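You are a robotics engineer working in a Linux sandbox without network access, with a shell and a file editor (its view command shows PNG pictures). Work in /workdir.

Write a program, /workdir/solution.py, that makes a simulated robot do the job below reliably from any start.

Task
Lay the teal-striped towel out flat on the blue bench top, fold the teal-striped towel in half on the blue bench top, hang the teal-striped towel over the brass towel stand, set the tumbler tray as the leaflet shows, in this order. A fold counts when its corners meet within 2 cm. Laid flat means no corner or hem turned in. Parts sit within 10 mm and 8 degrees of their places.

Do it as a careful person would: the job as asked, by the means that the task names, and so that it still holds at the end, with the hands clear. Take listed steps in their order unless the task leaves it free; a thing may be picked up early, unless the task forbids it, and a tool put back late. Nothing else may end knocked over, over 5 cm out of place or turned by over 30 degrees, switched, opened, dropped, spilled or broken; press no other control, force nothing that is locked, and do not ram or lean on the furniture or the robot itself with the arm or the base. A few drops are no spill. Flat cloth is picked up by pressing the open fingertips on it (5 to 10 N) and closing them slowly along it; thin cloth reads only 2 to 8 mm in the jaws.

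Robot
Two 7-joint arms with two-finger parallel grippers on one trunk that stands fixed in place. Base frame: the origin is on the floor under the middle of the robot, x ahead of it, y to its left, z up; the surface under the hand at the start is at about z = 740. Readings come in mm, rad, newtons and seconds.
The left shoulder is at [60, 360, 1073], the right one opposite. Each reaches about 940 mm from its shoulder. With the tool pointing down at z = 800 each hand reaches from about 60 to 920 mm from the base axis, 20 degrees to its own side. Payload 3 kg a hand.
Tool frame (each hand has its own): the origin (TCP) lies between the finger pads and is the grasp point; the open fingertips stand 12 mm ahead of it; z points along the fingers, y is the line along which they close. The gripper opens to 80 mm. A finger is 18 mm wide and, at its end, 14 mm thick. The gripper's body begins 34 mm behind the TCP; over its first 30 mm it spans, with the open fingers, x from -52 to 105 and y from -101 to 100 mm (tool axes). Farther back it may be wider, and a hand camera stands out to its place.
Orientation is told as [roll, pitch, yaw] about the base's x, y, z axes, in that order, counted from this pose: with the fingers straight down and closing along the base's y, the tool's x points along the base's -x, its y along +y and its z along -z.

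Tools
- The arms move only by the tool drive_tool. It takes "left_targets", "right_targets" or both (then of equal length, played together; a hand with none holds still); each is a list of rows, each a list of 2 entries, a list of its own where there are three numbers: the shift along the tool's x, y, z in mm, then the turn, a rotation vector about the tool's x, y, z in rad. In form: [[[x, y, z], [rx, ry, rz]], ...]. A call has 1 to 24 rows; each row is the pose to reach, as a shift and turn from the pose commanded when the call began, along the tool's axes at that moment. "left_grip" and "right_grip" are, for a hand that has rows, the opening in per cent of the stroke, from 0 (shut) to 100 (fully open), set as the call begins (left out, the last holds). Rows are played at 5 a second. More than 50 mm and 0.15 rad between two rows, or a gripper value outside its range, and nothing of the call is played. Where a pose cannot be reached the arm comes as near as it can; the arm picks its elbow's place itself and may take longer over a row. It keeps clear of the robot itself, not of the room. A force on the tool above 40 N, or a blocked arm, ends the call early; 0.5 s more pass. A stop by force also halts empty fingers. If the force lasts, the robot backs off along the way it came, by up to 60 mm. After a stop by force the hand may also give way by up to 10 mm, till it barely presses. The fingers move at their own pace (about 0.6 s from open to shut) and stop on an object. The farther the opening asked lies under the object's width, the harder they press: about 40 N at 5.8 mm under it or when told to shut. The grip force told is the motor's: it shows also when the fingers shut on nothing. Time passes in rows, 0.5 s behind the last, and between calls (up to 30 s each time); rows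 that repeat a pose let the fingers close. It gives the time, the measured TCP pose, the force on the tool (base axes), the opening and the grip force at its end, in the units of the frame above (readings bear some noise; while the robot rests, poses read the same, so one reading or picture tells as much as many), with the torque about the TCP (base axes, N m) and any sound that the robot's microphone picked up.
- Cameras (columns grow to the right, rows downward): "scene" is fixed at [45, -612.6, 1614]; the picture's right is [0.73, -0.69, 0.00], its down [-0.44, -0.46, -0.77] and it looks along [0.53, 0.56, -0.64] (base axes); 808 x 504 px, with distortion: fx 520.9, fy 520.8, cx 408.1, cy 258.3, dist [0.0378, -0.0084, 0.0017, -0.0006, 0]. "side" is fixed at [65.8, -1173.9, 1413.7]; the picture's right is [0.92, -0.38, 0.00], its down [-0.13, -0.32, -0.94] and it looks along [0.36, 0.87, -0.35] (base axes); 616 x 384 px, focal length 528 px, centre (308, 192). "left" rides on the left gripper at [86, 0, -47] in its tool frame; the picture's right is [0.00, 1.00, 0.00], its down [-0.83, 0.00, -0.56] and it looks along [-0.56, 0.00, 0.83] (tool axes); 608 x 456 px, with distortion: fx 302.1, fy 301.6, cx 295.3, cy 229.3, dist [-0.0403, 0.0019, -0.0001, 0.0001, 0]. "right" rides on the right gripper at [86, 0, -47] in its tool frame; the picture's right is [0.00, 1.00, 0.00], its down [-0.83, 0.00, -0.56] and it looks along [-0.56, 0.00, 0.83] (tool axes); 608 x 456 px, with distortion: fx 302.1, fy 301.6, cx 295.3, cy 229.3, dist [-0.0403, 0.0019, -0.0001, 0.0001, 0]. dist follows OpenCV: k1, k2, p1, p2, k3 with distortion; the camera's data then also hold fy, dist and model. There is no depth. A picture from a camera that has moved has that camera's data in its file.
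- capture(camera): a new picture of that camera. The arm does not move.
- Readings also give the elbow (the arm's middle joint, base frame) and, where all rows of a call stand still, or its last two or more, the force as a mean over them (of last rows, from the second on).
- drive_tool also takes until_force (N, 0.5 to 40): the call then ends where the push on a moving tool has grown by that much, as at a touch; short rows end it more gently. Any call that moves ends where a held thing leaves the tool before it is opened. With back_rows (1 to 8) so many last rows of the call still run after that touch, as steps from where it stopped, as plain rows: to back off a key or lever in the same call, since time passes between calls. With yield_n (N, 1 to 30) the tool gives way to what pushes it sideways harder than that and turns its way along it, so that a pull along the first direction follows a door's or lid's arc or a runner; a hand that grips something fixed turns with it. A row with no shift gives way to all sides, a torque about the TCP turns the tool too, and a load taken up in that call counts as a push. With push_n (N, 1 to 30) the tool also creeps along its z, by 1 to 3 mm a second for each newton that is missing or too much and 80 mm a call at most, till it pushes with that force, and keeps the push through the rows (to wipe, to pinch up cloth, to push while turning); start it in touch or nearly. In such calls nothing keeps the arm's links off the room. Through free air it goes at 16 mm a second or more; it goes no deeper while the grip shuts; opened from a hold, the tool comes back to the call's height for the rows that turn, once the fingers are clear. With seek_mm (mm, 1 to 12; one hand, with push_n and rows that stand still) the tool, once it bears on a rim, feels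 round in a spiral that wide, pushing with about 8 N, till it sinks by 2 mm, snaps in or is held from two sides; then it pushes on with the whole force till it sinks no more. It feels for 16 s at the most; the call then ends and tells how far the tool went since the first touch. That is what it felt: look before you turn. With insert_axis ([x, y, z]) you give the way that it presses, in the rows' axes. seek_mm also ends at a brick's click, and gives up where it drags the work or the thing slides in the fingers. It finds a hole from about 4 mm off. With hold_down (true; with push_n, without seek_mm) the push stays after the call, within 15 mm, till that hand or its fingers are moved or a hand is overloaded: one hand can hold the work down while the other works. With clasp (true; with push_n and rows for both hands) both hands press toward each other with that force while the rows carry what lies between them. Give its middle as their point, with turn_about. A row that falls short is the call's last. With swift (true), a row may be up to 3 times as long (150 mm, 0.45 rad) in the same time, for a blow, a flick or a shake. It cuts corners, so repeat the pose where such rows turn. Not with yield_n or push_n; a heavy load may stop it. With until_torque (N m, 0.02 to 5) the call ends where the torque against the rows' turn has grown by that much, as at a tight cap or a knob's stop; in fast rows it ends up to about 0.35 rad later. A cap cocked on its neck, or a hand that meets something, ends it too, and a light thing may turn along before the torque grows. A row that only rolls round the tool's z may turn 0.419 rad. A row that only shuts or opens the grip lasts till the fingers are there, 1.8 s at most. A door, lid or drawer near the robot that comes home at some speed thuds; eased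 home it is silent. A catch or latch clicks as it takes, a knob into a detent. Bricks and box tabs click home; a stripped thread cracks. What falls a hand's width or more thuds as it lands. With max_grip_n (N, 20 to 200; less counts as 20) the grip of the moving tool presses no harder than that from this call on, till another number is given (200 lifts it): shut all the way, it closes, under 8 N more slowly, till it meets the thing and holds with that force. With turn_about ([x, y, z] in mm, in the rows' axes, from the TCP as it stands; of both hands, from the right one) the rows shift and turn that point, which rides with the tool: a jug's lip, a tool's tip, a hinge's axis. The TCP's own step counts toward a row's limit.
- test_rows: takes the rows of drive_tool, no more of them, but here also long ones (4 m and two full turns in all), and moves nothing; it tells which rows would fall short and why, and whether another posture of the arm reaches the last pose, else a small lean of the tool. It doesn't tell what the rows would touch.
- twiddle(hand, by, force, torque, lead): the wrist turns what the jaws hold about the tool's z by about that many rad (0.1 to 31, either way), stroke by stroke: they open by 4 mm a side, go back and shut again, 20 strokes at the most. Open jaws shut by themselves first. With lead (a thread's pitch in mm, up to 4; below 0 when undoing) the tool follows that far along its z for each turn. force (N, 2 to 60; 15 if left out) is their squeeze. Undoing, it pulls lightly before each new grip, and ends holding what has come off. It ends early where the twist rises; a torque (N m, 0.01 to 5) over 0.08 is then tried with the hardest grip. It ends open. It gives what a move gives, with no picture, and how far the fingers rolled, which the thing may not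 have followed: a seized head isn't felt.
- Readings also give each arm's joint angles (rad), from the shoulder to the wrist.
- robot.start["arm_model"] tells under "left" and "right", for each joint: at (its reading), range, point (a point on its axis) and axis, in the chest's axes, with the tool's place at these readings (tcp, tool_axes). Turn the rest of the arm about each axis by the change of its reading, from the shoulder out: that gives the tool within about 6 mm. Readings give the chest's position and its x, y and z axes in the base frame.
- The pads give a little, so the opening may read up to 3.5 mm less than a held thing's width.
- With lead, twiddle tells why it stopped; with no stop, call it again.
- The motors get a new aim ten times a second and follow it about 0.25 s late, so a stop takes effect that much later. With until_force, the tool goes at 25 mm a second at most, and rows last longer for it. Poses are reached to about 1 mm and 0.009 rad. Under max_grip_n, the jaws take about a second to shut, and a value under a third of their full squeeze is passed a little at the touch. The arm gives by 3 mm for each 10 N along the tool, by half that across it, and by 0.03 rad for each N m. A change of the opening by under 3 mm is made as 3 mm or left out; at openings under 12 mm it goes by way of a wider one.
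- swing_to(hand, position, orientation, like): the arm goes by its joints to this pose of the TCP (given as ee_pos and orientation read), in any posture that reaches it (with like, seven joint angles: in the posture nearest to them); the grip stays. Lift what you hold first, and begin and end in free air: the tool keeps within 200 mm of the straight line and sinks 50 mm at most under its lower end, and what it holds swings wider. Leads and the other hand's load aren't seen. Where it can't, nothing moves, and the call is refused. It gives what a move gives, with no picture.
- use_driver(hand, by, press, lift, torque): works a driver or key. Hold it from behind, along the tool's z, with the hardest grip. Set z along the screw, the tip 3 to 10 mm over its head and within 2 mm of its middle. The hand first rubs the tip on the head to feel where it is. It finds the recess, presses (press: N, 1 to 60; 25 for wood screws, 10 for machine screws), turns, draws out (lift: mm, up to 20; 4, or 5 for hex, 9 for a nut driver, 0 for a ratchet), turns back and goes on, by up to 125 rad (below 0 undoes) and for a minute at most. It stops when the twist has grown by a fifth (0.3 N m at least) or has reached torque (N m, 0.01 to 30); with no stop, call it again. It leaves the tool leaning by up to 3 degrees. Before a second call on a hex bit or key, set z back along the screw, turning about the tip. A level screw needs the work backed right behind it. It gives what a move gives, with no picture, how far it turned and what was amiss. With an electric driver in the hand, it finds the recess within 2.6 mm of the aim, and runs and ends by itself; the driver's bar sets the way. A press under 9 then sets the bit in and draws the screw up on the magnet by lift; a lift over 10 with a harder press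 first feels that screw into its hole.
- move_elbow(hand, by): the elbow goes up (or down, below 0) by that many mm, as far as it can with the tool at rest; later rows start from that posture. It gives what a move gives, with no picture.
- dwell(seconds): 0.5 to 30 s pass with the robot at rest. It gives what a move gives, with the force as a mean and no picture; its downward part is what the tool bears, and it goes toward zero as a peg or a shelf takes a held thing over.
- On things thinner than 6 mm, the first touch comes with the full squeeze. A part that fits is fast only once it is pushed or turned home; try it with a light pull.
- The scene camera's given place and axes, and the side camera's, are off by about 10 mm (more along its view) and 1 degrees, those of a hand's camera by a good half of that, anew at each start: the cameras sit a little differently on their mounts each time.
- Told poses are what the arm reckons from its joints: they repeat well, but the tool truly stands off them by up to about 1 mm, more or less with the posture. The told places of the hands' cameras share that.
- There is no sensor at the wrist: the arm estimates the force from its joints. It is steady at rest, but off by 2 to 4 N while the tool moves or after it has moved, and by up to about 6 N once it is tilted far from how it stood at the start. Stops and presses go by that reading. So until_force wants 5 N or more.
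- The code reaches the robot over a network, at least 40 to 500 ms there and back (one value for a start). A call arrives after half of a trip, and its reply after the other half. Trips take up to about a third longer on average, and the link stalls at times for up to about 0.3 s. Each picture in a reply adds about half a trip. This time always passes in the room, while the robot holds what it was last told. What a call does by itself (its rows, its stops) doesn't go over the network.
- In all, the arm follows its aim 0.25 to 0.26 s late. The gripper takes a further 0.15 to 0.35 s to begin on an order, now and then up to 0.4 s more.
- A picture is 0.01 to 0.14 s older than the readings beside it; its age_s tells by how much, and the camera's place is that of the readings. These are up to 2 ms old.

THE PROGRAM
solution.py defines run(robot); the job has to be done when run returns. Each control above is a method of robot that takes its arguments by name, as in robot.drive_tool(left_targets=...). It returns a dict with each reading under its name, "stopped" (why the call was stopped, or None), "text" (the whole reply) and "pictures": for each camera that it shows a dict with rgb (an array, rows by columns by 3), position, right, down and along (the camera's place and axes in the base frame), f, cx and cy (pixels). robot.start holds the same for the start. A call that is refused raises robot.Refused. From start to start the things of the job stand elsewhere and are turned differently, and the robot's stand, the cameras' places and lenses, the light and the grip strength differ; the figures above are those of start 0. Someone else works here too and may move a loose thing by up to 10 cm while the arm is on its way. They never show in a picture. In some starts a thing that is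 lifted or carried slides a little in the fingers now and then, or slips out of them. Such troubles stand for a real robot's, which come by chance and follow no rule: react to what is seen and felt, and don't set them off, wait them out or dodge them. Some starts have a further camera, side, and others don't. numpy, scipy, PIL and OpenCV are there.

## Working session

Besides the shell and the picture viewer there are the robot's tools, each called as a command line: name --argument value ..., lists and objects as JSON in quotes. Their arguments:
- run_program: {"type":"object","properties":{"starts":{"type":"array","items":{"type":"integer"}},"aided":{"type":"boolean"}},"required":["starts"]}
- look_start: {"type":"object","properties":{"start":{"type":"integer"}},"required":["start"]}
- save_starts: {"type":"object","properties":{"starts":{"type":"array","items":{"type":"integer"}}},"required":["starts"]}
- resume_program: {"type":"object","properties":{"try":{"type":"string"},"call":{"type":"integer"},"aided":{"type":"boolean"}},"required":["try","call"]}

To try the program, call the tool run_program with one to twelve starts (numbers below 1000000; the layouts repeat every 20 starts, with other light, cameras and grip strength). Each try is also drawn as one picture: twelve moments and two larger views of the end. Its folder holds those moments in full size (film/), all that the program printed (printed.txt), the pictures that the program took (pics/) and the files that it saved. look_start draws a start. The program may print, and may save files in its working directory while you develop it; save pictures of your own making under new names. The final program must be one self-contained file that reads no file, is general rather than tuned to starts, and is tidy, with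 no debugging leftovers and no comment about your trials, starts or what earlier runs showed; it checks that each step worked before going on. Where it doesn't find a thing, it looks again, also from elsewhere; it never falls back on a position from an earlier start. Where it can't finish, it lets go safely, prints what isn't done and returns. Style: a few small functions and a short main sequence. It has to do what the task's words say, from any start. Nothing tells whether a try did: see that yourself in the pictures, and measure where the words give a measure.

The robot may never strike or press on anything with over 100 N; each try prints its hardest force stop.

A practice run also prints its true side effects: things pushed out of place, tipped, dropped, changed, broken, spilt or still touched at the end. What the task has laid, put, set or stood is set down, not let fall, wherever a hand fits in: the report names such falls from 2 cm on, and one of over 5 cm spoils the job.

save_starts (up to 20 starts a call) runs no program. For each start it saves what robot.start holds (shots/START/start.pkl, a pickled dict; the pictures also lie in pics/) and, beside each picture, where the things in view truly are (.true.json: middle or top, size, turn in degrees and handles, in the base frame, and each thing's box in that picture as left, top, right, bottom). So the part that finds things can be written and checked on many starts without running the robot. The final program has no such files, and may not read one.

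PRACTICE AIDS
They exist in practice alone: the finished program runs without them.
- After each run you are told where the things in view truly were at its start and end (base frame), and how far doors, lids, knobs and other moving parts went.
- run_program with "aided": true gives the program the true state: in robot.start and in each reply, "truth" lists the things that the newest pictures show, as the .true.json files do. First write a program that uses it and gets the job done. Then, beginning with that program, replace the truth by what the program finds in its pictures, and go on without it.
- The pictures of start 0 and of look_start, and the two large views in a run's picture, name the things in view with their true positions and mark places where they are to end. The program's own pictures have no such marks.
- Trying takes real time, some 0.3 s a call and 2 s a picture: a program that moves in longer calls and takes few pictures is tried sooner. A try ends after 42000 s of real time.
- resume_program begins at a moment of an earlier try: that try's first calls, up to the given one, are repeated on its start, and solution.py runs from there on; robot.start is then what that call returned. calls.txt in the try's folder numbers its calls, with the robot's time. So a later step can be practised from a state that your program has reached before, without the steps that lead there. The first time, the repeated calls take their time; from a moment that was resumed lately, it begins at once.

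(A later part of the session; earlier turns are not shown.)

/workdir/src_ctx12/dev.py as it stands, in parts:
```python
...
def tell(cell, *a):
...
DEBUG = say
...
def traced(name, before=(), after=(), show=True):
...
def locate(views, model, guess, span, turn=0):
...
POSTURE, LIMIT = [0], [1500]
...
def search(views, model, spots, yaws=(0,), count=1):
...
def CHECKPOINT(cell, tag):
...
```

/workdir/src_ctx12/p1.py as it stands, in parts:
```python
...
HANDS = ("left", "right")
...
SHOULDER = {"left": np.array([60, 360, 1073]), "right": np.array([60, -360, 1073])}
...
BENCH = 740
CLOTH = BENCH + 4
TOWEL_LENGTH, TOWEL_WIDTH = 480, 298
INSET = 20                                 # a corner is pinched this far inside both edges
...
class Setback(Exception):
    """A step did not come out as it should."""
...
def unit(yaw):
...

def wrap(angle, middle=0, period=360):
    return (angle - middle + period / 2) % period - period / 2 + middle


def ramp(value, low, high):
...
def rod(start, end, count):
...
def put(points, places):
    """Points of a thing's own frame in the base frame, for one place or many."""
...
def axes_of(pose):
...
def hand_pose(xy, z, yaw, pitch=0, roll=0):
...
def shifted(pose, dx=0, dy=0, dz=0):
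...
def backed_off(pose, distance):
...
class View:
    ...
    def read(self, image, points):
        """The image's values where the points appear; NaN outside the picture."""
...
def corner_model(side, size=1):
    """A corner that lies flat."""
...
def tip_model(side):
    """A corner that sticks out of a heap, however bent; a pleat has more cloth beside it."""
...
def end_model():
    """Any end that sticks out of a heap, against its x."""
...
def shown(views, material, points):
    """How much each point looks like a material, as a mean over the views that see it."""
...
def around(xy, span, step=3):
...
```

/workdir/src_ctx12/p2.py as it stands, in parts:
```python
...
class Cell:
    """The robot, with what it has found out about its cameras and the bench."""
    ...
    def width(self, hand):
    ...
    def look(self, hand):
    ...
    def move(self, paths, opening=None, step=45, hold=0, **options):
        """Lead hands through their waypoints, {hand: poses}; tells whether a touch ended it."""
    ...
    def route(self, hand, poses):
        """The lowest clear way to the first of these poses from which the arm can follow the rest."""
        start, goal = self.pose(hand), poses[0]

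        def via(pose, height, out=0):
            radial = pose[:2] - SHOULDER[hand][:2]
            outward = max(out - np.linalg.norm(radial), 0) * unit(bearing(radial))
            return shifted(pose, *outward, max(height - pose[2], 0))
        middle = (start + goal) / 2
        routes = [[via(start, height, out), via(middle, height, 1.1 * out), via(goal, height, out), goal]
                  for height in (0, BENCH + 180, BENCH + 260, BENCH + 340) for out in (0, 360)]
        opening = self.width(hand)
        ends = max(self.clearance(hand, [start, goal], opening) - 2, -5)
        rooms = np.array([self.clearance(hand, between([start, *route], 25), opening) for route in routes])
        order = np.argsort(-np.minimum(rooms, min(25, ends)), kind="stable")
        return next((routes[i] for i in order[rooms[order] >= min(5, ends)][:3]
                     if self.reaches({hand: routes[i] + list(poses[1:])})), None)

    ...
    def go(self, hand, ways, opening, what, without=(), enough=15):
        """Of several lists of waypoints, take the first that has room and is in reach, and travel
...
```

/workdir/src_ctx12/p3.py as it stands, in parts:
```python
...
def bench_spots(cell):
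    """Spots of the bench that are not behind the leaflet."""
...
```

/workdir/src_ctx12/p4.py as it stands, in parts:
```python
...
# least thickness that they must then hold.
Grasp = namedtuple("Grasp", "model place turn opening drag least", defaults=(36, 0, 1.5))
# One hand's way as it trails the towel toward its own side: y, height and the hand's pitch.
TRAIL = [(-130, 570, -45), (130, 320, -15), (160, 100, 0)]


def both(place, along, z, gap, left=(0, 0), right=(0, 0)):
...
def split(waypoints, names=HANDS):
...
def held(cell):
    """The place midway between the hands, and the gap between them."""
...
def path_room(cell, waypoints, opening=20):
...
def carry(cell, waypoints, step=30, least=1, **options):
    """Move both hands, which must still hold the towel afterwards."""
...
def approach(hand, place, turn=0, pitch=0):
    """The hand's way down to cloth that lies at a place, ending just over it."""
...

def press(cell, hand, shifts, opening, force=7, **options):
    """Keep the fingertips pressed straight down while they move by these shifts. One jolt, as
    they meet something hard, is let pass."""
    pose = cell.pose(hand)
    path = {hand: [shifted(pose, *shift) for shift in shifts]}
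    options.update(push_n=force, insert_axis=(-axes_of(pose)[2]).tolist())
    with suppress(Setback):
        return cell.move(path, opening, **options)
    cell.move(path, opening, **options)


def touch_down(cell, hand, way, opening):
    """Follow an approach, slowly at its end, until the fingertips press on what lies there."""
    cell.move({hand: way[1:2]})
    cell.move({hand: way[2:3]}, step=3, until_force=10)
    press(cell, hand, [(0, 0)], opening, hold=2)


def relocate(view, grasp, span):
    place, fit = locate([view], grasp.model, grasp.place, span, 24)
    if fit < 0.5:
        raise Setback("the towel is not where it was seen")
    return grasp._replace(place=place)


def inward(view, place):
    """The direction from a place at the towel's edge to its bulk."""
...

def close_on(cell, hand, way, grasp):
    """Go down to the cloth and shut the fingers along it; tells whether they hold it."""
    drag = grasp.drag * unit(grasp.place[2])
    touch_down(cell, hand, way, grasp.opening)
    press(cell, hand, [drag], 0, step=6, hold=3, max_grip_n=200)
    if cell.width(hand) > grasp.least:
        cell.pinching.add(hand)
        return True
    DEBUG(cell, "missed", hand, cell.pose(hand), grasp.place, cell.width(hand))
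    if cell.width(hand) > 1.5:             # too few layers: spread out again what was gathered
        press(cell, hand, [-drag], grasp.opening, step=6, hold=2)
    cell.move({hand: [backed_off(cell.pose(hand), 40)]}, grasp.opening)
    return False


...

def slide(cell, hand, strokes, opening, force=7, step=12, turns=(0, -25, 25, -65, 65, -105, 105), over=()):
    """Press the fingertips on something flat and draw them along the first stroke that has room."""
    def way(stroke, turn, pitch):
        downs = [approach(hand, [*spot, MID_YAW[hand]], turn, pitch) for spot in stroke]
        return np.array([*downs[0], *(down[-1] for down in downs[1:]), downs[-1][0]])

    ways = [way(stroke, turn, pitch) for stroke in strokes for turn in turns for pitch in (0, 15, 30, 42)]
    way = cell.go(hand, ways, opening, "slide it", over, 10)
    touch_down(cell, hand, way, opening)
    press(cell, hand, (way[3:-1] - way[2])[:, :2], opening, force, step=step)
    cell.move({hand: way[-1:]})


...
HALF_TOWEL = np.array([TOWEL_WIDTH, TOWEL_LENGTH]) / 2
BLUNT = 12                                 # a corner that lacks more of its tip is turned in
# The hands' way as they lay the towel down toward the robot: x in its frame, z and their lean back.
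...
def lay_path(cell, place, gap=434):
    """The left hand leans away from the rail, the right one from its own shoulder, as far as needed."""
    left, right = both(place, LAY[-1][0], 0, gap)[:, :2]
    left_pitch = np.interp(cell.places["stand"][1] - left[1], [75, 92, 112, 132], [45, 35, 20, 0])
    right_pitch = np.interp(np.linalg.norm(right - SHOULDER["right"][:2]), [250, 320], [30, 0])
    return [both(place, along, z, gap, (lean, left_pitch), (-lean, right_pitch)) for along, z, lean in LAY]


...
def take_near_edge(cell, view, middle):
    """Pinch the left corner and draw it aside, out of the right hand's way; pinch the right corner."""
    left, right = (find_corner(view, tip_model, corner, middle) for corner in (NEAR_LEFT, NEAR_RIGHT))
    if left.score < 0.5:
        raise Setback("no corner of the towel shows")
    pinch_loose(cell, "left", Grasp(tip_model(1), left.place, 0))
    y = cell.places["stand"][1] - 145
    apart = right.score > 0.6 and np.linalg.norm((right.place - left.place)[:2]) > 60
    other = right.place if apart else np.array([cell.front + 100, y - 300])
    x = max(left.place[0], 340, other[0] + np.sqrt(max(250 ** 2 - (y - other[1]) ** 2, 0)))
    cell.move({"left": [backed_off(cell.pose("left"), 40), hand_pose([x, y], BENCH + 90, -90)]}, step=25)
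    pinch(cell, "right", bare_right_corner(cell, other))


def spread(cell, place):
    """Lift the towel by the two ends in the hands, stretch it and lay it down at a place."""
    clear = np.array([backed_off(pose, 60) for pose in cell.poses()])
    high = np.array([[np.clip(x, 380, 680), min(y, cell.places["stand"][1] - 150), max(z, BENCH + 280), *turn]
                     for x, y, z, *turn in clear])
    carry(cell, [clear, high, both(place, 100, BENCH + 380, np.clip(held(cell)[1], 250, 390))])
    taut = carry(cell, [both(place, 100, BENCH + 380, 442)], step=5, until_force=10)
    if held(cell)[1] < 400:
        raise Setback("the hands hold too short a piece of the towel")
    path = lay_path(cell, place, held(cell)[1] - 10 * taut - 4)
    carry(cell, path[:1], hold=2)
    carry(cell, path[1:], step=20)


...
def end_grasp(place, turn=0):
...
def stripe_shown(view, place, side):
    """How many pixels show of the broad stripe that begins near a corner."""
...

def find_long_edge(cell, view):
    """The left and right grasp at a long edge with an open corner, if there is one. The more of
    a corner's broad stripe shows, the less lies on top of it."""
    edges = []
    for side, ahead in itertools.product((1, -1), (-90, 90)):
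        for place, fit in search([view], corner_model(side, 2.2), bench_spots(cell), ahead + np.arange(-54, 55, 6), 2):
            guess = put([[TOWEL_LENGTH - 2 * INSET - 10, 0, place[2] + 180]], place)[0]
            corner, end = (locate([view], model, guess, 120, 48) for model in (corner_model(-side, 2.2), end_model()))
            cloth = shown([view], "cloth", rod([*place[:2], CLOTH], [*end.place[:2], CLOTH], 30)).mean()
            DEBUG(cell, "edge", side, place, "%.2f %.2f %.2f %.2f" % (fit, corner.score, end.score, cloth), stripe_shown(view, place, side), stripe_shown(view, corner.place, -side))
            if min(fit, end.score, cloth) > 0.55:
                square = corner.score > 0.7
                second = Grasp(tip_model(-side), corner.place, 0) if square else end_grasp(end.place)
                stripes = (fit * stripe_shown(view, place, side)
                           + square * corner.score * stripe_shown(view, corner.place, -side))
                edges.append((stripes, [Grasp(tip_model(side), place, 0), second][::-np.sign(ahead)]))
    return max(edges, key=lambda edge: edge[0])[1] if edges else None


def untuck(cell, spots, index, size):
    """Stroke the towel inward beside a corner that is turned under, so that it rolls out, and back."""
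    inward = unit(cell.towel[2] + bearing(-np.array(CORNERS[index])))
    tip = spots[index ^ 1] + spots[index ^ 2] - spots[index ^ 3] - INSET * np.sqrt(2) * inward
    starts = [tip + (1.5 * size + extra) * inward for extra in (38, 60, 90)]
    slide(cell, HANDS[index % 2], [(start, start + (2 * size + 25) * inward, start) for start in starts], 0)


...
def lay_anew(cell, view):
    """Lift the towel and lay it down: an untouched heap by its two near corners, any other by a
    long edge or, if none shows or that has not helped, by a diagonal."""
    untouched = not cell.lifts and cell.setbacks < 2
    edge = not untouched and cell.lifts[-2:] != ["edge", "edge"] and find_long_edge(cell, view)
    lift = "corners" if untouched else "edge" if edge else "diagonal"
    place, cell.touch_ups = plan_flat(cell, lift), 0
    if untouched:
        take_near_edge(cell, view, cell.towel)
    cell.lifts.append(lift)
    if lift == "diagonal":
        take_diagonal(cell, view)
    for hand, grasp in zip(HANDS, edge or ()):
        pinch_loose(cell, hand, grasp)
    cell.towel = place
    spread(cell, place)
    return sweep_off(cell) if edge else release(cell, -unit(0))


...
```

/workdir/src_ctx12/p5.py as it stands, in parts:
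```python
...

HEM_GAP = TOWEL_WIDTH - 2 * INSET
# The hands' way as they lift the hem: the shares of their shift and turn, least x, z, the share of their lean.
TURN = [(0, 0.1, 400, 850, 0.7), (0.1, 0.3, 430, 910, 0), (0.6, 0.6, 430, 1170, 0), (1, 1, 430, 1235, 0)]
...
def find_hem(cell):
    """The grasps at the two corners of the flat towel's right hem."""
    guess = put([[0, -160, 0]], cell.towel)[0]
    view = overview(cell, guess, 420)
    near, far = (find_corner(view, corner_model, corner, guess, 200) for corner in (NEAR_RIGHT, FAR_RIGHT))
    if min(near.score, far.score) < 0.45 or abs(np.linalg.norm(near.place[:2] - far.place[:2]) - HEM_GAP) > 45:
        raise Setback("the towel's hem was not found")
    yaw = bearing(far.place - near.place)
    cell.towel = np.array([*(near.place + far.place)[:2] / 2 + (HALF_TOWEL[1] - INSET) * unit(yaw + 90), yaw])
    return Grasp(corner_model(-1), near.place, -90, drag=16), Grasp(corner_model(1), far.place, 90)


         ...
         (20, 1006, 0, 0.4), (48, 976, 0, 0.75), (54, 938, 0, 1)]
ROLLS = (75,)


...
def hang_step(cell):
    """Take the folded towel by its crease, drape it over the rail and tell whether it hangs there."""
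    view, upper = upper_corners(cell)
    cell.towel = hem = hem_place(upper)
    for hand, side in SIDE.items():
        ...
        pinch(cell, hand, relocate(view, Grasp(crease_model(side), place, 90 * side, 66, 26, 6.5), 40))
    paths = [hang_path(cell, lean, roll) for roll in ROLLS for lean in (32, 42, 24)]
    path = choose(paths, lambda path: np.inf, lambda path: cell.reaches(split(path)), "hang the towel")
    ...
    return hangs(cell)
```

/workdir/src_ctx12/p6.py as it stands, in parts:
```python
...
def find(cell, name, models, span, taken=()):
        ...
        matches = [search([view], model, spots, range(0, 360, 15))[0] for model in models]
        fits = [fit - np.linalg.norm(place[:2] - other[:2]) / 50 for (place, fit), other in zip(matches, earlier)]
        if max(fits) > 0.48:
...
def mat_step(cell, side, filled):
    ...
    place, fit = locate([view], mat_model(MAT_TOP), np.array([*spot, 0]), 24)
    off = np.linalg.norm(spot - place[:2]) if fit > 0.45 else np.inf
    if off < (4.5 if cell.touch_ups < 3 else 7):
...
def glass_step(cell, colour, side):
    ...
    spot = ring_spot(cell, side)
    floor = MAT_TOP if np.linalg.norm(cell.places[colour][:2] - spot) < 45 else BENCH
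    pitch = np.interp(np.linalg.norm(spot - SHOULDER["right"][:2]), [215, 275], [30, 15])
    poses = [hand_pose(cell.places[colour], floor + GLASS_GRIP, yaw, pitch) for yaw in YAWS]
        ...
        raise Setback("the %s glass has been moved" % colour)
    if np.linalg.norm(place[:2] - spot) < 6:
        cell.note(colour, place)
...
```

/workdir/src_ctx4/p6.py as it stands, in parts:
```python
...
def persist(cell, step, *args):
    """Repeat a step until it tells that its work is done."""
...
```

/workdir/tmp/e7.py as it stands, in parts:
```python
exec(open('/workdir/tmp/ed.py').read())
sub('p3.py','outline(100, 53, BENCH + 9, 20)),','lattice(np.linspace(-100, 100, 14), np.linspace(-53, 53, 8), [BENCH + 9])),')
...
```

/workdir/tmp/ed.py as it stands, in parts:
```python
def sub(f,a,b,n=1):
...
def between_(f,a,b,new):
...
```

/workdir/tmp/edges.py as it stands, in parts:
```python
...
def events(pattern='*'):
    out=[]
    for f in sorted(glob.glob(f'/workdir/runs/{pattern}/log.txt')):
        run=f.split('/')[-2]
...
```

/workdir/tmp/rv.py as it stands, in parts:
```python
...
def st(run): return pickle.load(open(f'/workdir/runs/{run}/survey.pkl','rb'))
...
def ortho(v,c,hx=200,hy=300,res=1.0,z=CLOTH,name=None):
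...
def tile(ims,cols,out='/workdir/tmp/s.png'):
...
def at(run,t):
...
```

View /workdir/tmp/s.png

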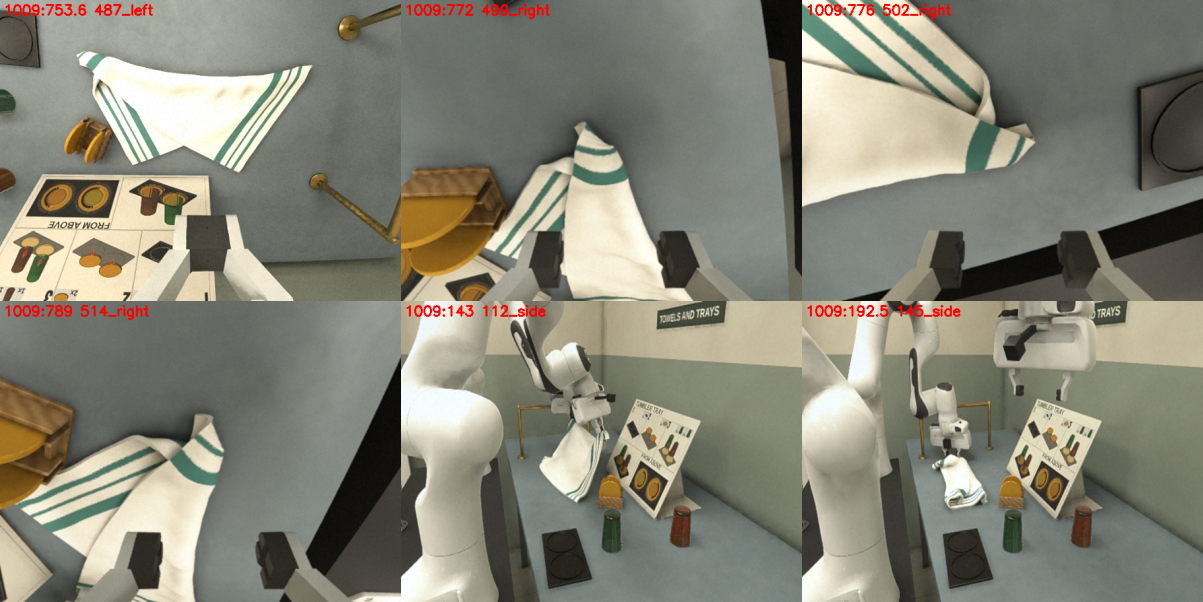

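```bash
cd /workdir && grep -H carried runs/096_*/log.txt | sed 's#runs/##; s#/log.txt##'
python3 - <<'EOF'
exec(open('/workdir/tmp/ed.py').read())
sub('p2.py','for height in (0, BENCH + 180,','for height in (BENCH + 50, BENCH + 180,')
between_('p4.py','def touch_down(','def relocate(','''def tip_height(cell, hand):
    """How far the lower fingertip is above the bench."""
    pose = cell.pose(hand)
    return pose[2] - abs(axes_of(pose)[2]) @ [9, cell.width(hand) / 2 + 14, 12] - BENCH


def touch_down(cell, hand, way, opening, force):
    """Follow an approach, slowly at its end, until the fingertips press on what lies there; tells
    whether anything does. They stay off the bare bench, on which they would jar."""
    cell.move({hand: way[1:2]})
    touched = (cell.move({hand: way[2:3]}, step=3, until_force=10)
               or cell.move({hand: [shifted(cell.pose(hand), dz=1.8 - tip_height(cell, hand))]}, step=2, until_force=10))
    if tip_height(cell, hand) < 2.8:
        cell.move({hand: [shifted(cell.pose(hand), dz=1.8 - tip_height(cell, hand))]})
        return False
    press(cell, hand, [(0, 0)], opening, force, hold=1)
    return True


''')
EOF
sed -n 1,12p tmp/ed.py
```

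```text
096_start1000:[227.3] carried 12.4 11.6 [ 376.  258. 1194.   45.    0.   -1.]
096_start1001:[775.4] carried 8.4 9.5 [ 476.  256. 1193.   45.   -0.   -7.]
096_start1002:[189.1] carried 13.2 12.5 [ 431.  206. 1194.   45.   -0.   -0.]
096_start1003:[244.2] carried 13.3 12.2 [ 560.  252. 1185.   75.   -0.  -20.]
096_start1004:[175.9] carried 8.2 7.9 [ 432.  303. 1191.   60.    0.   -0.]
096_start1005:[278.1] carried 8.1 8.5 [ 329.  109. 1195.   45.   -0.   -1.]
096_start1006:[215.5] carried 11.2 8.1 [ 327.  108. 1194.   45.   -0.   -0.]
096_start1007:[268.2] carried 8.0 9.7 [ 379.  208. 1194.   45.   -0.   -1.]
096_start1008:[829.4] carried 8.2 10.1 [ 329.  208. 1194.   45.    0.   -1.]
096_start1009:[1321.0] carried 11.6 9.3 [ 328.  308. 1195.   45.   -0.   -1.]
096_start1010:[199.1] carried 8.5 10.2 [ 329.  107. 1194.   45.    0.   -0.]
096_start1011:[941.7] carried 13.3 9.9 [ 330.  308. 1193.   45.    0.   -1.]
def sub(f,a,b,n=1):
    p=open('/workdir/src/'+f).read(); assert p.count(a)>=1,(f,a); open('/workdir/src/'+f,'w').write(p.replace(a,b) if n==0 else p.replace(a,b,n))
def between_(f,a,b,new):
    p=open('/workdir/src/'+f).read(); i=p.index(a); j=p.index(b,i+1) if b else len(p); open('/workdir/src/'+f,'w').write(p[:i]+new+p[j:])
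```

```bash
cd /workdir && python3 - <<'EOF'
exec(open('/workdir/tmp/ed.py').read())
between_('p4.py','def press(','def relocate(','''def tip_height(pose, opening):
    """How far the lower fingertip is above the bench."""
    return pose[2] - abs(axes_of(pose)[2]) @ [9, opening / 2 + 14, 12] - BENCH


def press(cell, hand, shifts, opening, force, **options):
    """Move the fingertips by these shifts, pressed straight down unless the bench is bare under
    them. One jolt, as they meet something hard, is let pass."""
    pose = cell.pose(hand)
    path = {hand: [shifted(pose, *shift) for shift in shifts]}
    if tip_height(pose, cell.width(hand)) > SKIM + 1:
        options.update(push_n=force, insert_axis=(-axes_of(pose)[2]).tolist())
    with suppress(Setback):
        return cell.move(path, opening, **options)
    cell.move(path, opening, **options)


def touch_down(cell, hand, way, opening, force):
    """Follow an approach, slowly at its end, until the fingertips press on what lies there."""
    lowest = shifted(way[2], dz=SKIM - tip_height(way[2], opening))
    cell.move({hand: way[1:2]})
    cell.move({hand: [way[2], lowest]}, step=3, until_force=10)
    DEBUG(cell, "touch %.1f" % tip_height(cell.pose(hand), cell.width(hand)), cell.pose(hand)[3:5])
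    press(cell, hand, [(0, 0)], opening, force, hold=1)


''')
sub('p4.py','''TRAIL = [(-130''','''TRAIL = [(-130''')
sub('p4.py','''(160, 100, 0)]
''','''(160, 100, 0)]
SKIM = 1.8                                 # fingertips would jar on the bare bench, and stay this far over it
''')
between_('p4.py','def close_on(','def slide(','''def close_on(cell, hand, way, grasp, force):
    """Go down to the cloth and shut the fingers along it; tells whether they hold it."""
    drag = grasp.drag * unit(grasp.place[2])
    touch_down(cell, hand, way, grasp.opening, force)
    press(cell, hand, [drag], 0, force, step=6, hold=3, max_grip_n=200)
    if cell.width(hand) > grasp.least:
        cell.pinching.add(hand)
        return True
    DEBUG(cell, "missed", hand, cell.pose(hand), grasp.place, cell.width(hand))
    if cell.width(hand) > 1:               # too little: spread out again what was gathered
        press(cell, hand, [-drag], grasp.opening, 7, step=6, hold=2)
    cell.move({hand: [backed_off(cell.pose(hand), 40)]}, grasp.opening)
    return False


def pinch(cell, hand, grasp, pitches=(0, 10, 20, 30), twists=(0, 20, -20)):
    """Pinch the cloth after a close look at it. A leaning hand takes it farther from its edge;
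    so does one that has missed, which also presses harder."""
    misses = 0
    for _ in range(6):
        ways = [approach(hand, grasp.place, grasp.turn + twist, pitch) for twist in twists for pitch in pitches]
        way = cell.go(hand, ways, grasp.opening, "pinch the towel", enough=12)
        view = cell.look(hand)
        expected, grasp = grasp.place, relocate(view, grasp, 30)
        dx, dy, turn = grasp.place - expected
        if np.hypot(dx, dy) < 12 and abs(turn) < 15:
            way = shifted(way, *((3 * misses + 7 * ramp(way[0, 4], 10, 30)) * inward(view, grasp.place)))
            if close_on(cell, hand, way + [dx, dy, 0, 0, 0, turn], grasp, 12 if misses else 10):
                return
            misses += 1
    raise Setback("the fingers did not catch the towel")


''')
sub('p4.py','defaults=(36, 0, 1.5)','defaults=(36, 0, 2)')
sub('p4.py','''    touch_down(cell, hand, way, opening)
''','''    touch_down(cell, hand, way, opening, force)
''')
sub('p4.py','''    high = np.array([[np.clip(x, 380, 680), min(y, cell.places["stand"][1] - 150), max(z, BENCH + 280), *turn]
                     for x, y, z, *turn in clear])
    carry(cell, [clear, high,''','''    aside = min(cell.places["stand"][1] - 150 - clear[0, 1], 0)
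    high = np.array([hand_pose([np.clip(x, 380, 680), y + aside], max(z, BENCH + 280), yaw)
                     for x, y, z, _, _, yaw in clear])
    DEBUG(cell, "spread room", path_room(cell, [clear, high]), path_room(cell, [clear]))
    carry(cell, [clear, high,''')
sub('p4.py','if held(cell)[1] < 400:','if held(cell)[1] < 340:')
sub('p5.py','ROLLS = (75,)\n','')
sub('p5.py','for roll in ROLLS','for roll in (45, 60, 75)')
EOF
cat > tmp/e3.py <<'EOF'
__name__='x'; exec(open('/workdir/tmp/edges.py').read())
class R: start={}
for e in events():
    if len(e['g'])==2:
        d=st(e['run']); cell=Cell(R); cell.bodies=d['bodies']; cell.places=d['places']
        P=np.array([e['g'][h][0] for h in HANDS]); clear=np.array([backed_off(p,60) for p in P])
        aside=min(cell.places["stand"][1]-150-clear[0,1],0)
        high=np.array([hand_pose([np.clip(x,380,680),y+aside],max(z,BENCH+280),yaw) for x,y,z,_,_,yaw in clear])
        old=np.array([[np.clip(x,380,680),min(y,cell.places["stand"][1]-150),max(z,BENCH+280),*turn] for x,y,z,*turn in clear])
        a,b,c=path_room(cell,[clear]),path_room(cell,[clear,old]),path_room(cell,[clear,high])
        if min(b,c)<14: print(e['run'],e['t'],e['kind'],'%.0f old %.0f new %.0f'%(a,b,c),P[0],P[1],cell.places['stand'][1].round())
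EOF
python3 tmp/e3.py
```

```text
049_start211 158.1 edge 3 old 5 new 2 [320. 380. 758.   0.  30. -93.] [265.  20. 756.  -0.  -0.  86.] 460.0
049_start211 559.8 edge 17 old 3 new -3 [324. 396. 759.   0.  30. -26.] [529.  71. 758.  -0.  10. 114.] 460.0
049_start216 294.1 edge 33 old 17 new 12 [502. 330. 758.   0.  20. -79.] [540. -85. 757.   0.  20.  92.] 410.0
049_start217 302.5 edge 36 old 7 new 7 [477. 350. 756.   0.   0. -86.] [534.  33. 758.   0.   0. 142.] 459.0
049_start218 71.8 edge 39 old 11 new 8 [584. 315. 757.   0.  10. -87.] [ 583. -108.  758.   -0.   20.  112.] 409.0
049_start218 1877.7 edge 36 old 20 new 14 [516. 324. 758.  -0.  20. -78.] [559. -86. 760.  -1.  30.  94.] 409.0
060_start409 75.9 edge 27 old 17 new 9 [345. 399. 761.   0.  30. -77.] [301.  23. 756.  -0.  -1.  92.] 460.0
061_start509 102.8 edge 31 old 17 new 9 [461. 401. 760.  -0.  30. -95.] [546.  64. 757.  -0.  20. 138.] 459.0
068_start609 112.1 edge 23 old 13 new 8 [337. 372. 762.  -0.  30. -21.] [312. -32. 756.   0.  -0. 101.] 459.0
081_start701 208.3 edge 5 old 7 new 7 [418. 330. 758.   0.  10. -72.] [413. -76. 759.  -8.  -0.  81.] 410.0
081_start701 1006.4 edge 39 old 13 new 13 [ 626.  289.  757.    0.    0. -100.] [544. -25. 759.   0.   0. 118.] 410.0
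096_start1008 652.4 edge 33 old 19 new 9 [384. 299. 758.  -2.  30. -73.] [528. -90. 756.  -0.   0. 109.] 361.0
096_start1009 75.8 edge 26 old 11 new 3 [ 525.  408.  758.    0.   30. -103.] [553.  13. 760.   1.  30. 127.] 460.0
096_start1009 842.4 edge 42 old 10 new 10 [458. 346. 759.   0.   0. -90.] [348. -20. 752.  -0.   0. 110.] 460.0
096_start1009 898.6 diagonal 13 old 14 new 13 [331. 282. 757.   0.  10. -81.] [391.  -6. 759.  -0.  10. 117.] 460.0
096_start1009 1083.0 edge 27 old 13 new 5 [352. 408. 759.  -2.  30. -76.] [514.  50. 757.   0.  10. 111.] 460.0
096_start1011 19.6 corners 13 old 14 new 12 [ 323.  274.  758.   -0.   20. -101.] [279. 100. 756.  -0.  -0.  55.] 460.0
096_start1011 746.6 edge 28 old 14 new 8 [414. 405. 758.  -0.  30. -66.] [547.  18. 757.   0.   0.  13.] 460.0
```

```bash
cd /workdir && python3 - <<'EOF'
s=open('tmp/e3.py').read()
s=s.replace("path_room(cell,[clear,high])","path_room(cell,[clear,clear+(high-clear)*[.4,.8,.4,.4,.4,0],high])")
open('tmp/e3.py','w').write(s)
EOF
python3 tmp/e3.py | cut -c1-140
```

```text
049_start211 158.1 edge 3 old 5 new 3 [320. 380. 758.   0.  30. -93.] [265.  20. 756.  -0.  -0.  86.] 460.0
049_start211 559.8 edge 17 old 3 new 9 [324. 396. 759.   0.  30. -26.] [529.  71. 758.  -0.  10. 114.] 460.0
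049_start217 302.5 edge 36 old 7 new 17 [477. 350. 756.   0.   0. -86.] [534.  33. 758.   0.   0. 142.] 459.0
049_start218 71.8 edge 39 old 11 new 20 [584. 315. 757.   0.  10. -87.] [ 583. -108.  758.   -0.   20.  112.] 409.0
068_start609 112.1 edge 23 old 13 new 14 [337. 372. 762.  -0.  30. -21.] [312. -32. 756.   0.  -0. 101.] 459.0
081_start701 208.3 edge 5 old 7 new 8 [418. 330. 758.   0.  10. -72.] [413. -76. 759.  -8.  -0.  81.] 410.0
081_start701 1006.4 edge 39 old 13 new 21 [ 626.  289.  757.    0.    0. -100.] [544. -25. 759.   0.   0. 118.] 410.0
096_start1009 75.8 edge 26 old 11 new 20 [ 525.  408.  758.    0.   30. -103.] [553.  13. 760.   1.  30. 127.] 460.0
096_start1009 842.4 edge 42 old 10 new 18 [458. 346. 759.   0.   0. -90.] [348. -20. 752.  -0.   0. 110.] 460.0
096_start1009 898.6 diagonal 13 old 14 new 13 [331. 282. 757.   0.  10. -81.] [391.  -6. 759.  -0.  10. 117.] 460.0
096_start1009 1083.0 edge 27 old 13 new 21 [352. 408. 759.  -2.  30. -76.] [514.  50. 757.   0.  10. 111.] 460.0
096_start1011 19.6 corners 13 old 14 new 12 [ 323.  274.  758.   -0.   20. -101.] [279. 100. 756.  -0.  -0.  55.] 460.0
```

```bash
cd /workdir && python3 - <<'EOF'
exec(open('/workdir/tmp/ed.py').read())
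sub('p4.py','''    DEBUG(cell, "spread room", path_room(cell, [clear, high]), path_room(cell, [clear]))
    carry(cell, [clear, high, both''','''    past_rail = clear + (high - clear) * [0.4, 0.8, 0.4, 0.4, 0.4, 0]
    carry(cell, [clear, past_rail, high, both''')
between_('p4.py','def find_long_edge(','def untuck(','''def find_long_edge(cell, view):
    """The left and right grasp at a long edge with an open corner, if there is one. The longer the
    edge and the more of a corner's broad stripe shows, the less lies on top of it."""
    edges = []
    for side, ahead in itertools.product((1, -1), (-90, 90)):
        for place, fit in search([view], corner_model(side, 2.2), bench_spots(cell), ahead + np.arange(-54, 55, 6), 2):
            guess = put([[EDGE_GAP - 10, 0, place[2] + 180]], place)[0]
            corner, end = (locate([view], model, guess, 120, 48) for model in (corner_model(-side, 2.2), end_model()))
            to_corner, to_end = (np.linalg.norm((match.place - place)[:2]) for match in (corner, end))
            cloth = shown([view], "cloth", rod([*place[:2], CLOTH], [*end.place[:2], CLOTH], 30)).mean()
            if min(fit, end.score, cloth) > 0.55:
                square = corner.score > 0.7 and to_corner > min(to_end, EDGE_GAP) - 50
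                second = Grasp(tip_model(-side), corner.place, 0) if square else end_grasp(end.place)
                stripes = (fit * stripe_shown(view, place, side)
                           + square * corner.score * stripe_shown(view, corner.place, -side))
                length = ramp(to_corner if square else to_end, 250, EDGE_GAP - 50)
                edges.append((stripes * length, [Grasp(tip_model(side), place, 0), second][::-np.sign(ahead)]))
    return max(edges, key=lambda edge: edge[0])[1] if edges else None


''')
sub('p4.py','''BLUNT = 12 ''','''HEM_GAP, EDGE_GAP = 2 * (HALF_TOWEL - INSET)  # between the corners' pinch points
BLUNT = 12 ''')
sub('p5.py','HEM_GAP = TOWEL_WIDTH - 2 * INSET\n','')
EOF
cat > tmp/e4.py <<'EOF'
__name__='x'; exec(open('/workdir/tmp/edges.py').read())
class R: start={}
ims=[]
for e in events():
    if e['kind'] in('edge','diagonal') and eval(sys.argv[1]):
        try: v=view(e['run'],at(e['run'],e['t']),0)
        except Exception: continue
        d=st(e['run']); cell=Cell(R); cell.bodies=d['bodies']; cell.places=d['places']; cell.front=d['front']
        a,to=ortho(v,[d['front']+190,d['places']['stand'][1]-290],220,300,2.4)
        for g in find_long_edge(cell,v) or ():
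            p=g.place; cv2.line(a,to(p[:2]-20*unit(p[2]+90)),to(p[:2]+20*unit(p[2]+90)),(0,0,255) if g.opening==36 else (255,0,255),2)
        for h,(p,w) in e['g'].items():
            if e['kind']=='edge': cv2.circle(a,to(p),3,(255,0,0),1)
        cv2.putText(a,'%s %d %s'%(e['run'][-4:],e['t'],'OK' if e['ok'] else ''),(3,12),0,.45,(0,255,255),1); ims.append(a)
print(len(ims)); tile(ims[:42],6)
EOF
python3 tmp/e4.py "int(e['run'][:3])>=81"
```

```text
41
```

View /workdir/tmp/s.png

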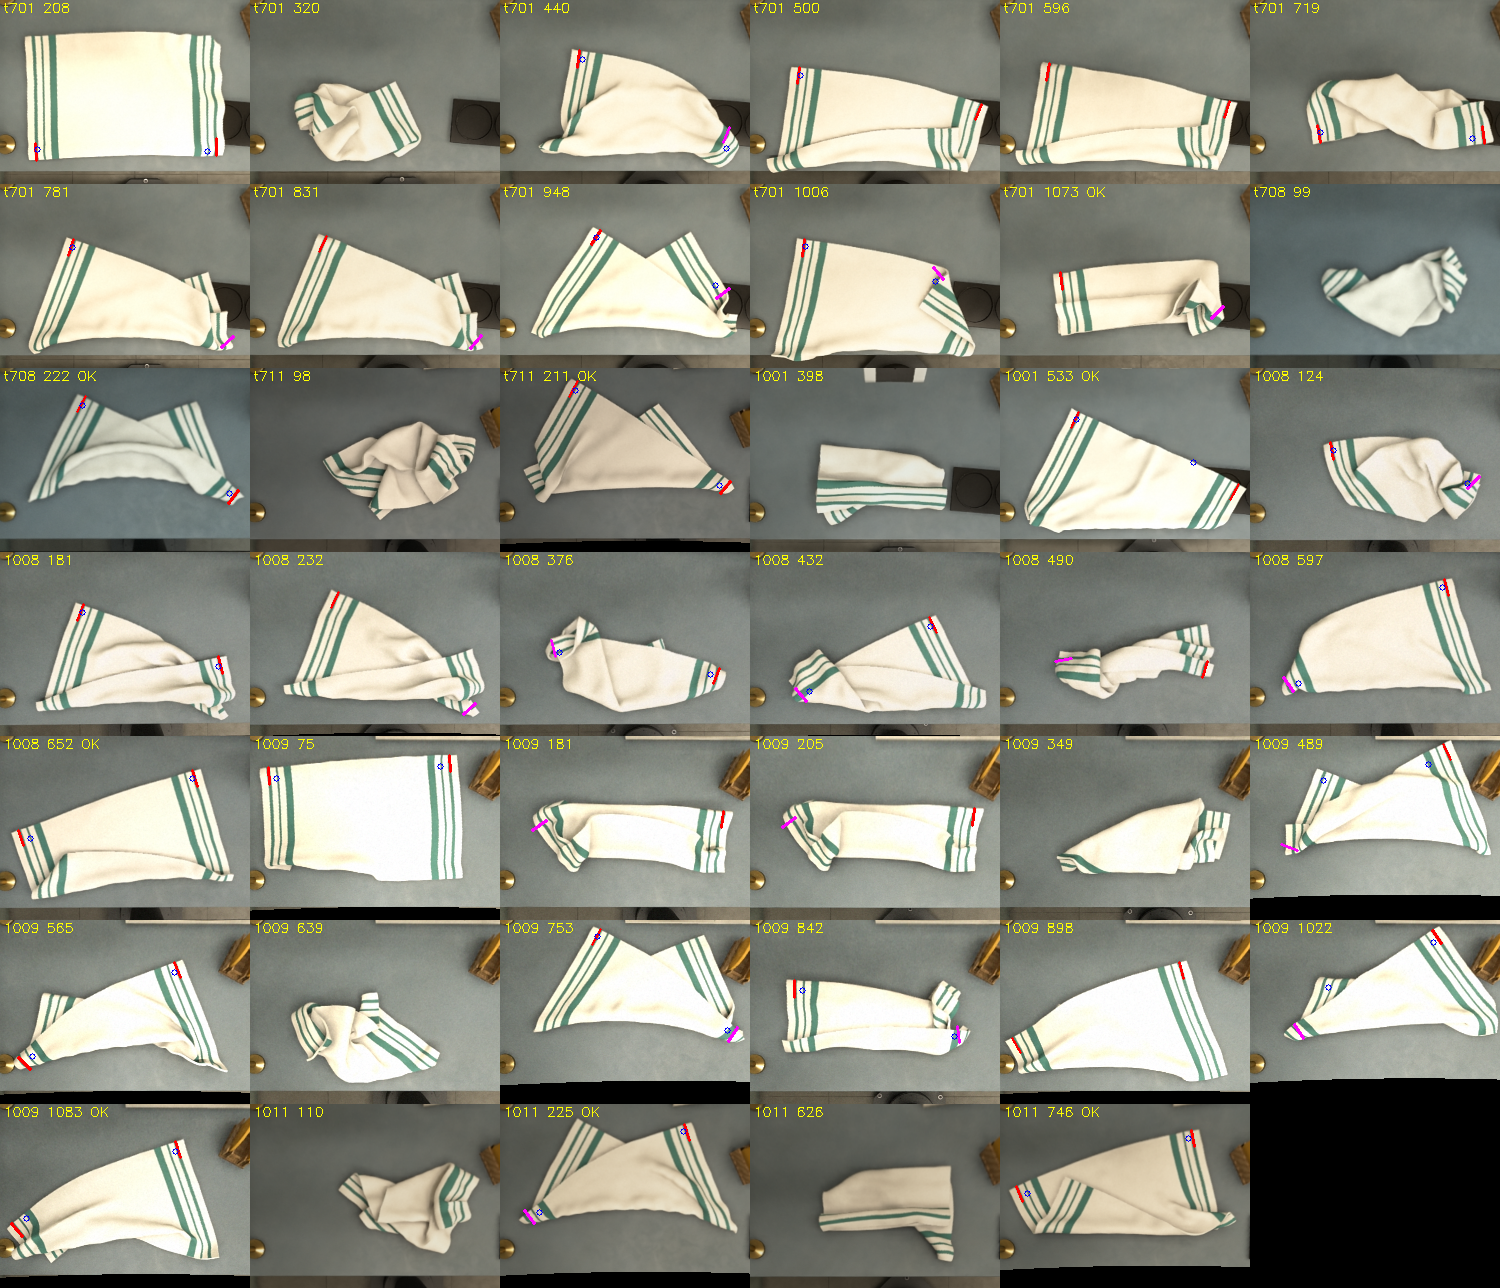

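```bash
cd /workdir && python3 - <<'EOF'
exec(open('/workdir/tmp/ed.py').read())
sub('p4.py','''            corner, end = (locate([view], model, guess, 120, 48) for model in (corner_model(-side, 2.2), end_model()))
            to_corner, to_end = (np.linalg.norm((match.place - place)[:2]) for match in (corner, end))
''','''            corner = locate([view], corner_model(-side, 2.2), guess, 120, 48)
            ends = search([view], end_model(), around(guess, 120), guess[2] + np.arange(-48, 49, 8), 3)
            end = max(ends, key=lambda end: end.score * min(apart(end.place, place), EDGE_GAP))
            to_corner, to_end = apart(corner.place, place), apart(end.place, place)
''')
sub('p4.py','''    apart = right.score > 0.6 and np.linalg.norm((right.place - left.place)[:2]) > 60
    other = right.place if apart else''','''    distinct = right.score > 0.6 and apart(right.place, left.place) > 60
    other = right.place if distinct else''')
sub('p1.py','''def wrap(''','''def apart(first, second):
    """The distance between two spots, places or poses as seen from above."""
    return np.hypot(first[0] - second[0], first[1] - second[1])


def wrap(''')
sub('p4.py','''cell.lifts[-2:] != ["edge", "edge"]''','''cell.lifts[-3:] != 3 * ["edge"]''')
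sub('p4.py','np.linalg.norm(right - SHOULDER["right"][:2])','apart(right, SHOULDER["right"])')
sub('p5.py','np.linalg.norm(near.place[:2] - far.place[:2])','apart(near.place, far.place)')
sub('p6.py','np.linalg.norm(place[:2] - other[:2])','apart(place, other)')
sub('p6.py','np.linalg.norm(spot - place[:2])','apart(spot, place)')
sub('p6.py','np.linalg.norm(cell.places[colour][:2] - spot)','apart(cell.places[colour], spot)')
sub('p6.py','np.linalg.norm(spot - SHOULDER["right"][:2])','apart(spot, SHOULDER["right"])')
sub('p6.py','np.linalg.norm(place[:2] - spot) < 6','apart(place, spot) < 6')
EOF
cat > src/t_rec.py <<'EOF'
for n in 'plan_flat pinch slide trail spread put_down lay_down untuck smooth take_any_end take_near_edge hem_shift plan_fold'.split(): traced(n)
def _run(robot):
    cell = Cell(robot); LIMIT[0] = 700
    persist(cell, survey); CHECKPOINT(cell, 'survey')
    cell.lifts = ['corners']
    try: persist(cell, flat_step, tries=20); tell(cell, 'FLAT', cell.lifts); CHECKPOINT(cell, 'flat')
    except Exception as e: print(repr(e), cell.lifts)
EOF
./make.sh src/dev.py src/t_rec.py
```

```text
1802 solution.py
```

run_program --starts '[1020,1021,1022,1023,1025,1028,1029,1031,1032,1034,1037,1038]'

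```text
start 1020: the program ran to its end; ended at 191 s after 124 calls; force stops 0; side effects: none; picture: runs/104_start1020/film.png
truly, at the start (base frame, mm): 
truly, at the end (base frame, mm): 
[191.0] FLAT ['corners', 'diagonal', 'edge']

start 1021: the program ran to its end; ended at 330 s after 174 calls; force stops 0; side effects: none; picture: runs/104_start1021/film.png
truly, at the start (base frame, mm): 
truly, at the end (base frame, mm): 
[309.7] SETBACK an arm did not reach its pose flat_step>lay_anew>sweep_off>move
[329.0] FLAT ['corners', 'diagonal', 'edge', 'edge']

start 1022: the program ran to its end; ended at 199 s after 114 calls; force stops 0; side effects: none; picture: runs/104_start1022/film.png
truly, at the start (base frame, mm): 
truly, at the end (base frame, mm): 
[179.0] SETBACK an arm did not reach its pose flat_step>lay_anew>sweep_off>move
[198.4] FLAT ['corners', 'diagonal', 'edge']

start 1023: the program ran to its end; ended at 242 s after 141 calls; force stops 0; side effects: none; picture: runs/104_start1023/film.png
truly, at the start (base frame, mm): teal-striped towel middle [614.0, 87.0, 760.0], its own corners [[484.0, 23.0, 743.0], [598.0, 62.0, 743.0], [721.0, 75.0, 762.0], [536.0, 245.0, 744.0]], 33% lying open; blue bench top top [815.0, 20.0, 740.0], turned -90.0 degrees; tumbler tray middle [548.0, -314.0, 744.0], turned 85.0 degrees; round mat middle [838.0, -199.0, 784.0], turned -18.0 degrees; tooth glass middle [678.0, -288.0, 783.0], turned -87.0 degrees; round mat middle [824.0, -241.0, 784.0], turned -18.0 degrees; tooth glass middle [719.0, -385.0, 783.0], turned -122.0 degrees
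truly, at the end (base frame, mm): teal-striped towel middle [630.0, 102.0, 743.0], its own corners [[783.0, -127.0, 743.0], [494.0, -140.0, 753.0], [469.0, 330.0, 748.0], [766.0, 347.0, 743.0]], 100% lying open; blue bench top top [815.0, 20.0, 740.0], turned -90.0 degrees; tumbler tray middle [548.0, -314.0, 744.0], turned 85.0 degrees; round mat middle [838.0, -199.0, 784.0], turned -18.0 degrees; tooth glass middle [678.0, -288.0, 783.0], turned -87.0 degrees; round mat middle [824.0, -241.0, 784.0], turned -18.0 degrees; tooth glass middle [719.0, -385.0, 783.0], turned -122.0 degrees
[241.4] FLAT ['corners', 'diagonal', 'edge']

start 1025: the program ran to its end; ended at 700 s after 389 calls; force stops 0; side effects: service towel is still touched; picture: runs/104_start1025/film.png
truly, at the start (base frame, mm): 
truly, at the end (base frame, mm): 
[232.7] SETBACK stopped in row 6 (left hand): the held thing left the tool; the commanded pose is now the measured one flat_step>lay_anew>spread>carry>move
RuntimeError('dev time limit') ['corners', 'diagonal', 'edge', 'edge', 'diagonal', 'edge', 'edge', 'edge', 'diagonal']

start 1028: the program ran to its end; ended at 181 s after 108 calls; force stops 0; side effects: none; picture: runs/104_start1028/film.png
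truly, at the start (base frame, mm): 
truly, at the end (base frame, mm): 
[180.8] FLAT ['corners', 'diagonal', 'edge']

start 1029: the program ran to its end; ended at 229 s after 146 calls; force stops 0; side effects: none; picture: runs/104_start1029/film.png
truly, at the start (base frame, mm): 
truly, at the end (base frame, mm): 
[228.9] FLAT ['corners', 'diagonal', 'edge']

start 1031: the program ran to its end; ended at 701 s after 353 calls; force stops 0; side effects: service towel is still touched; picture: runs/104_start1031/film.png
truly, at the start (base frame, mm): 
truly, at the end (base frame, mm): 
[592.9] SETBACK stopped in row 8 (right hand): the held thing left the tool; the commanded pose is now the measured one flat_step>lay_anew>spread>carry>move
RuntimeError('dev time limit') ['corners', 'diagonal', 'edge', 'edge', 'edge', 'diagonal', 'edge', 'edge', 'diagonal']

start 1032: the program ran to its end; ended at 703 s after 416 calls; force stops 0; side effects: none; picture: runs/104_start1032/film.png
truly, at the start (base frame, mm): 
truly, at the end (base frame, mm): 
RuntimeError('dev time limit') ['corners', 'diagonal', 'edge', 'diagonal', 'edge', 'edge', 'edge', 'diagonal', 'edge', 'edge']

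start 1034: the program ran to its end; ended at 531 s after 280 calls; force stops 0; side effects: none; picture: runs/104_start1034/film.png
truly, at the start (base frame, mm): 
truly, at the end (base frame, mm): 
[385.3] SETBACK stopped in row 4 (left hand): the held thing left the tool; the commanded pose is now the measured one flat_step>lay_anew>spread>carry>move
[422.6] SETBACK stopped in row 11 (left hand): the arm was blocked; the commanded pose is now the measured one flat_step>lay_anew>pinch_loose>pinch>close_on>touch_down>move
[529.5] FLAT ['corners', 'diagonal', 'edge', 'diagonal', 'edge', 'edge', 'edge']

start 1037: the program ran to its end; ended at 263 s after 157 calls; force stops 0; side effects: none; picture: runs/104_start1037/film.png
truly, at the start (base frame, mm): 
truly, at the end (base frame, mm): 
[262.8] FLAT ['corners', 'diagonal', 'edge']

start 1038: the program ran to its end; ended at 408 s after 237 calls; force stops 0; side effects: none; picture: runs/104_start1038/film.png
truly, at the start (base frame, mm): 
truly, at the end (base frame, mm): 
[407.1] FLAT ['corners', 'diagonal', 'edge', 'edge']
```

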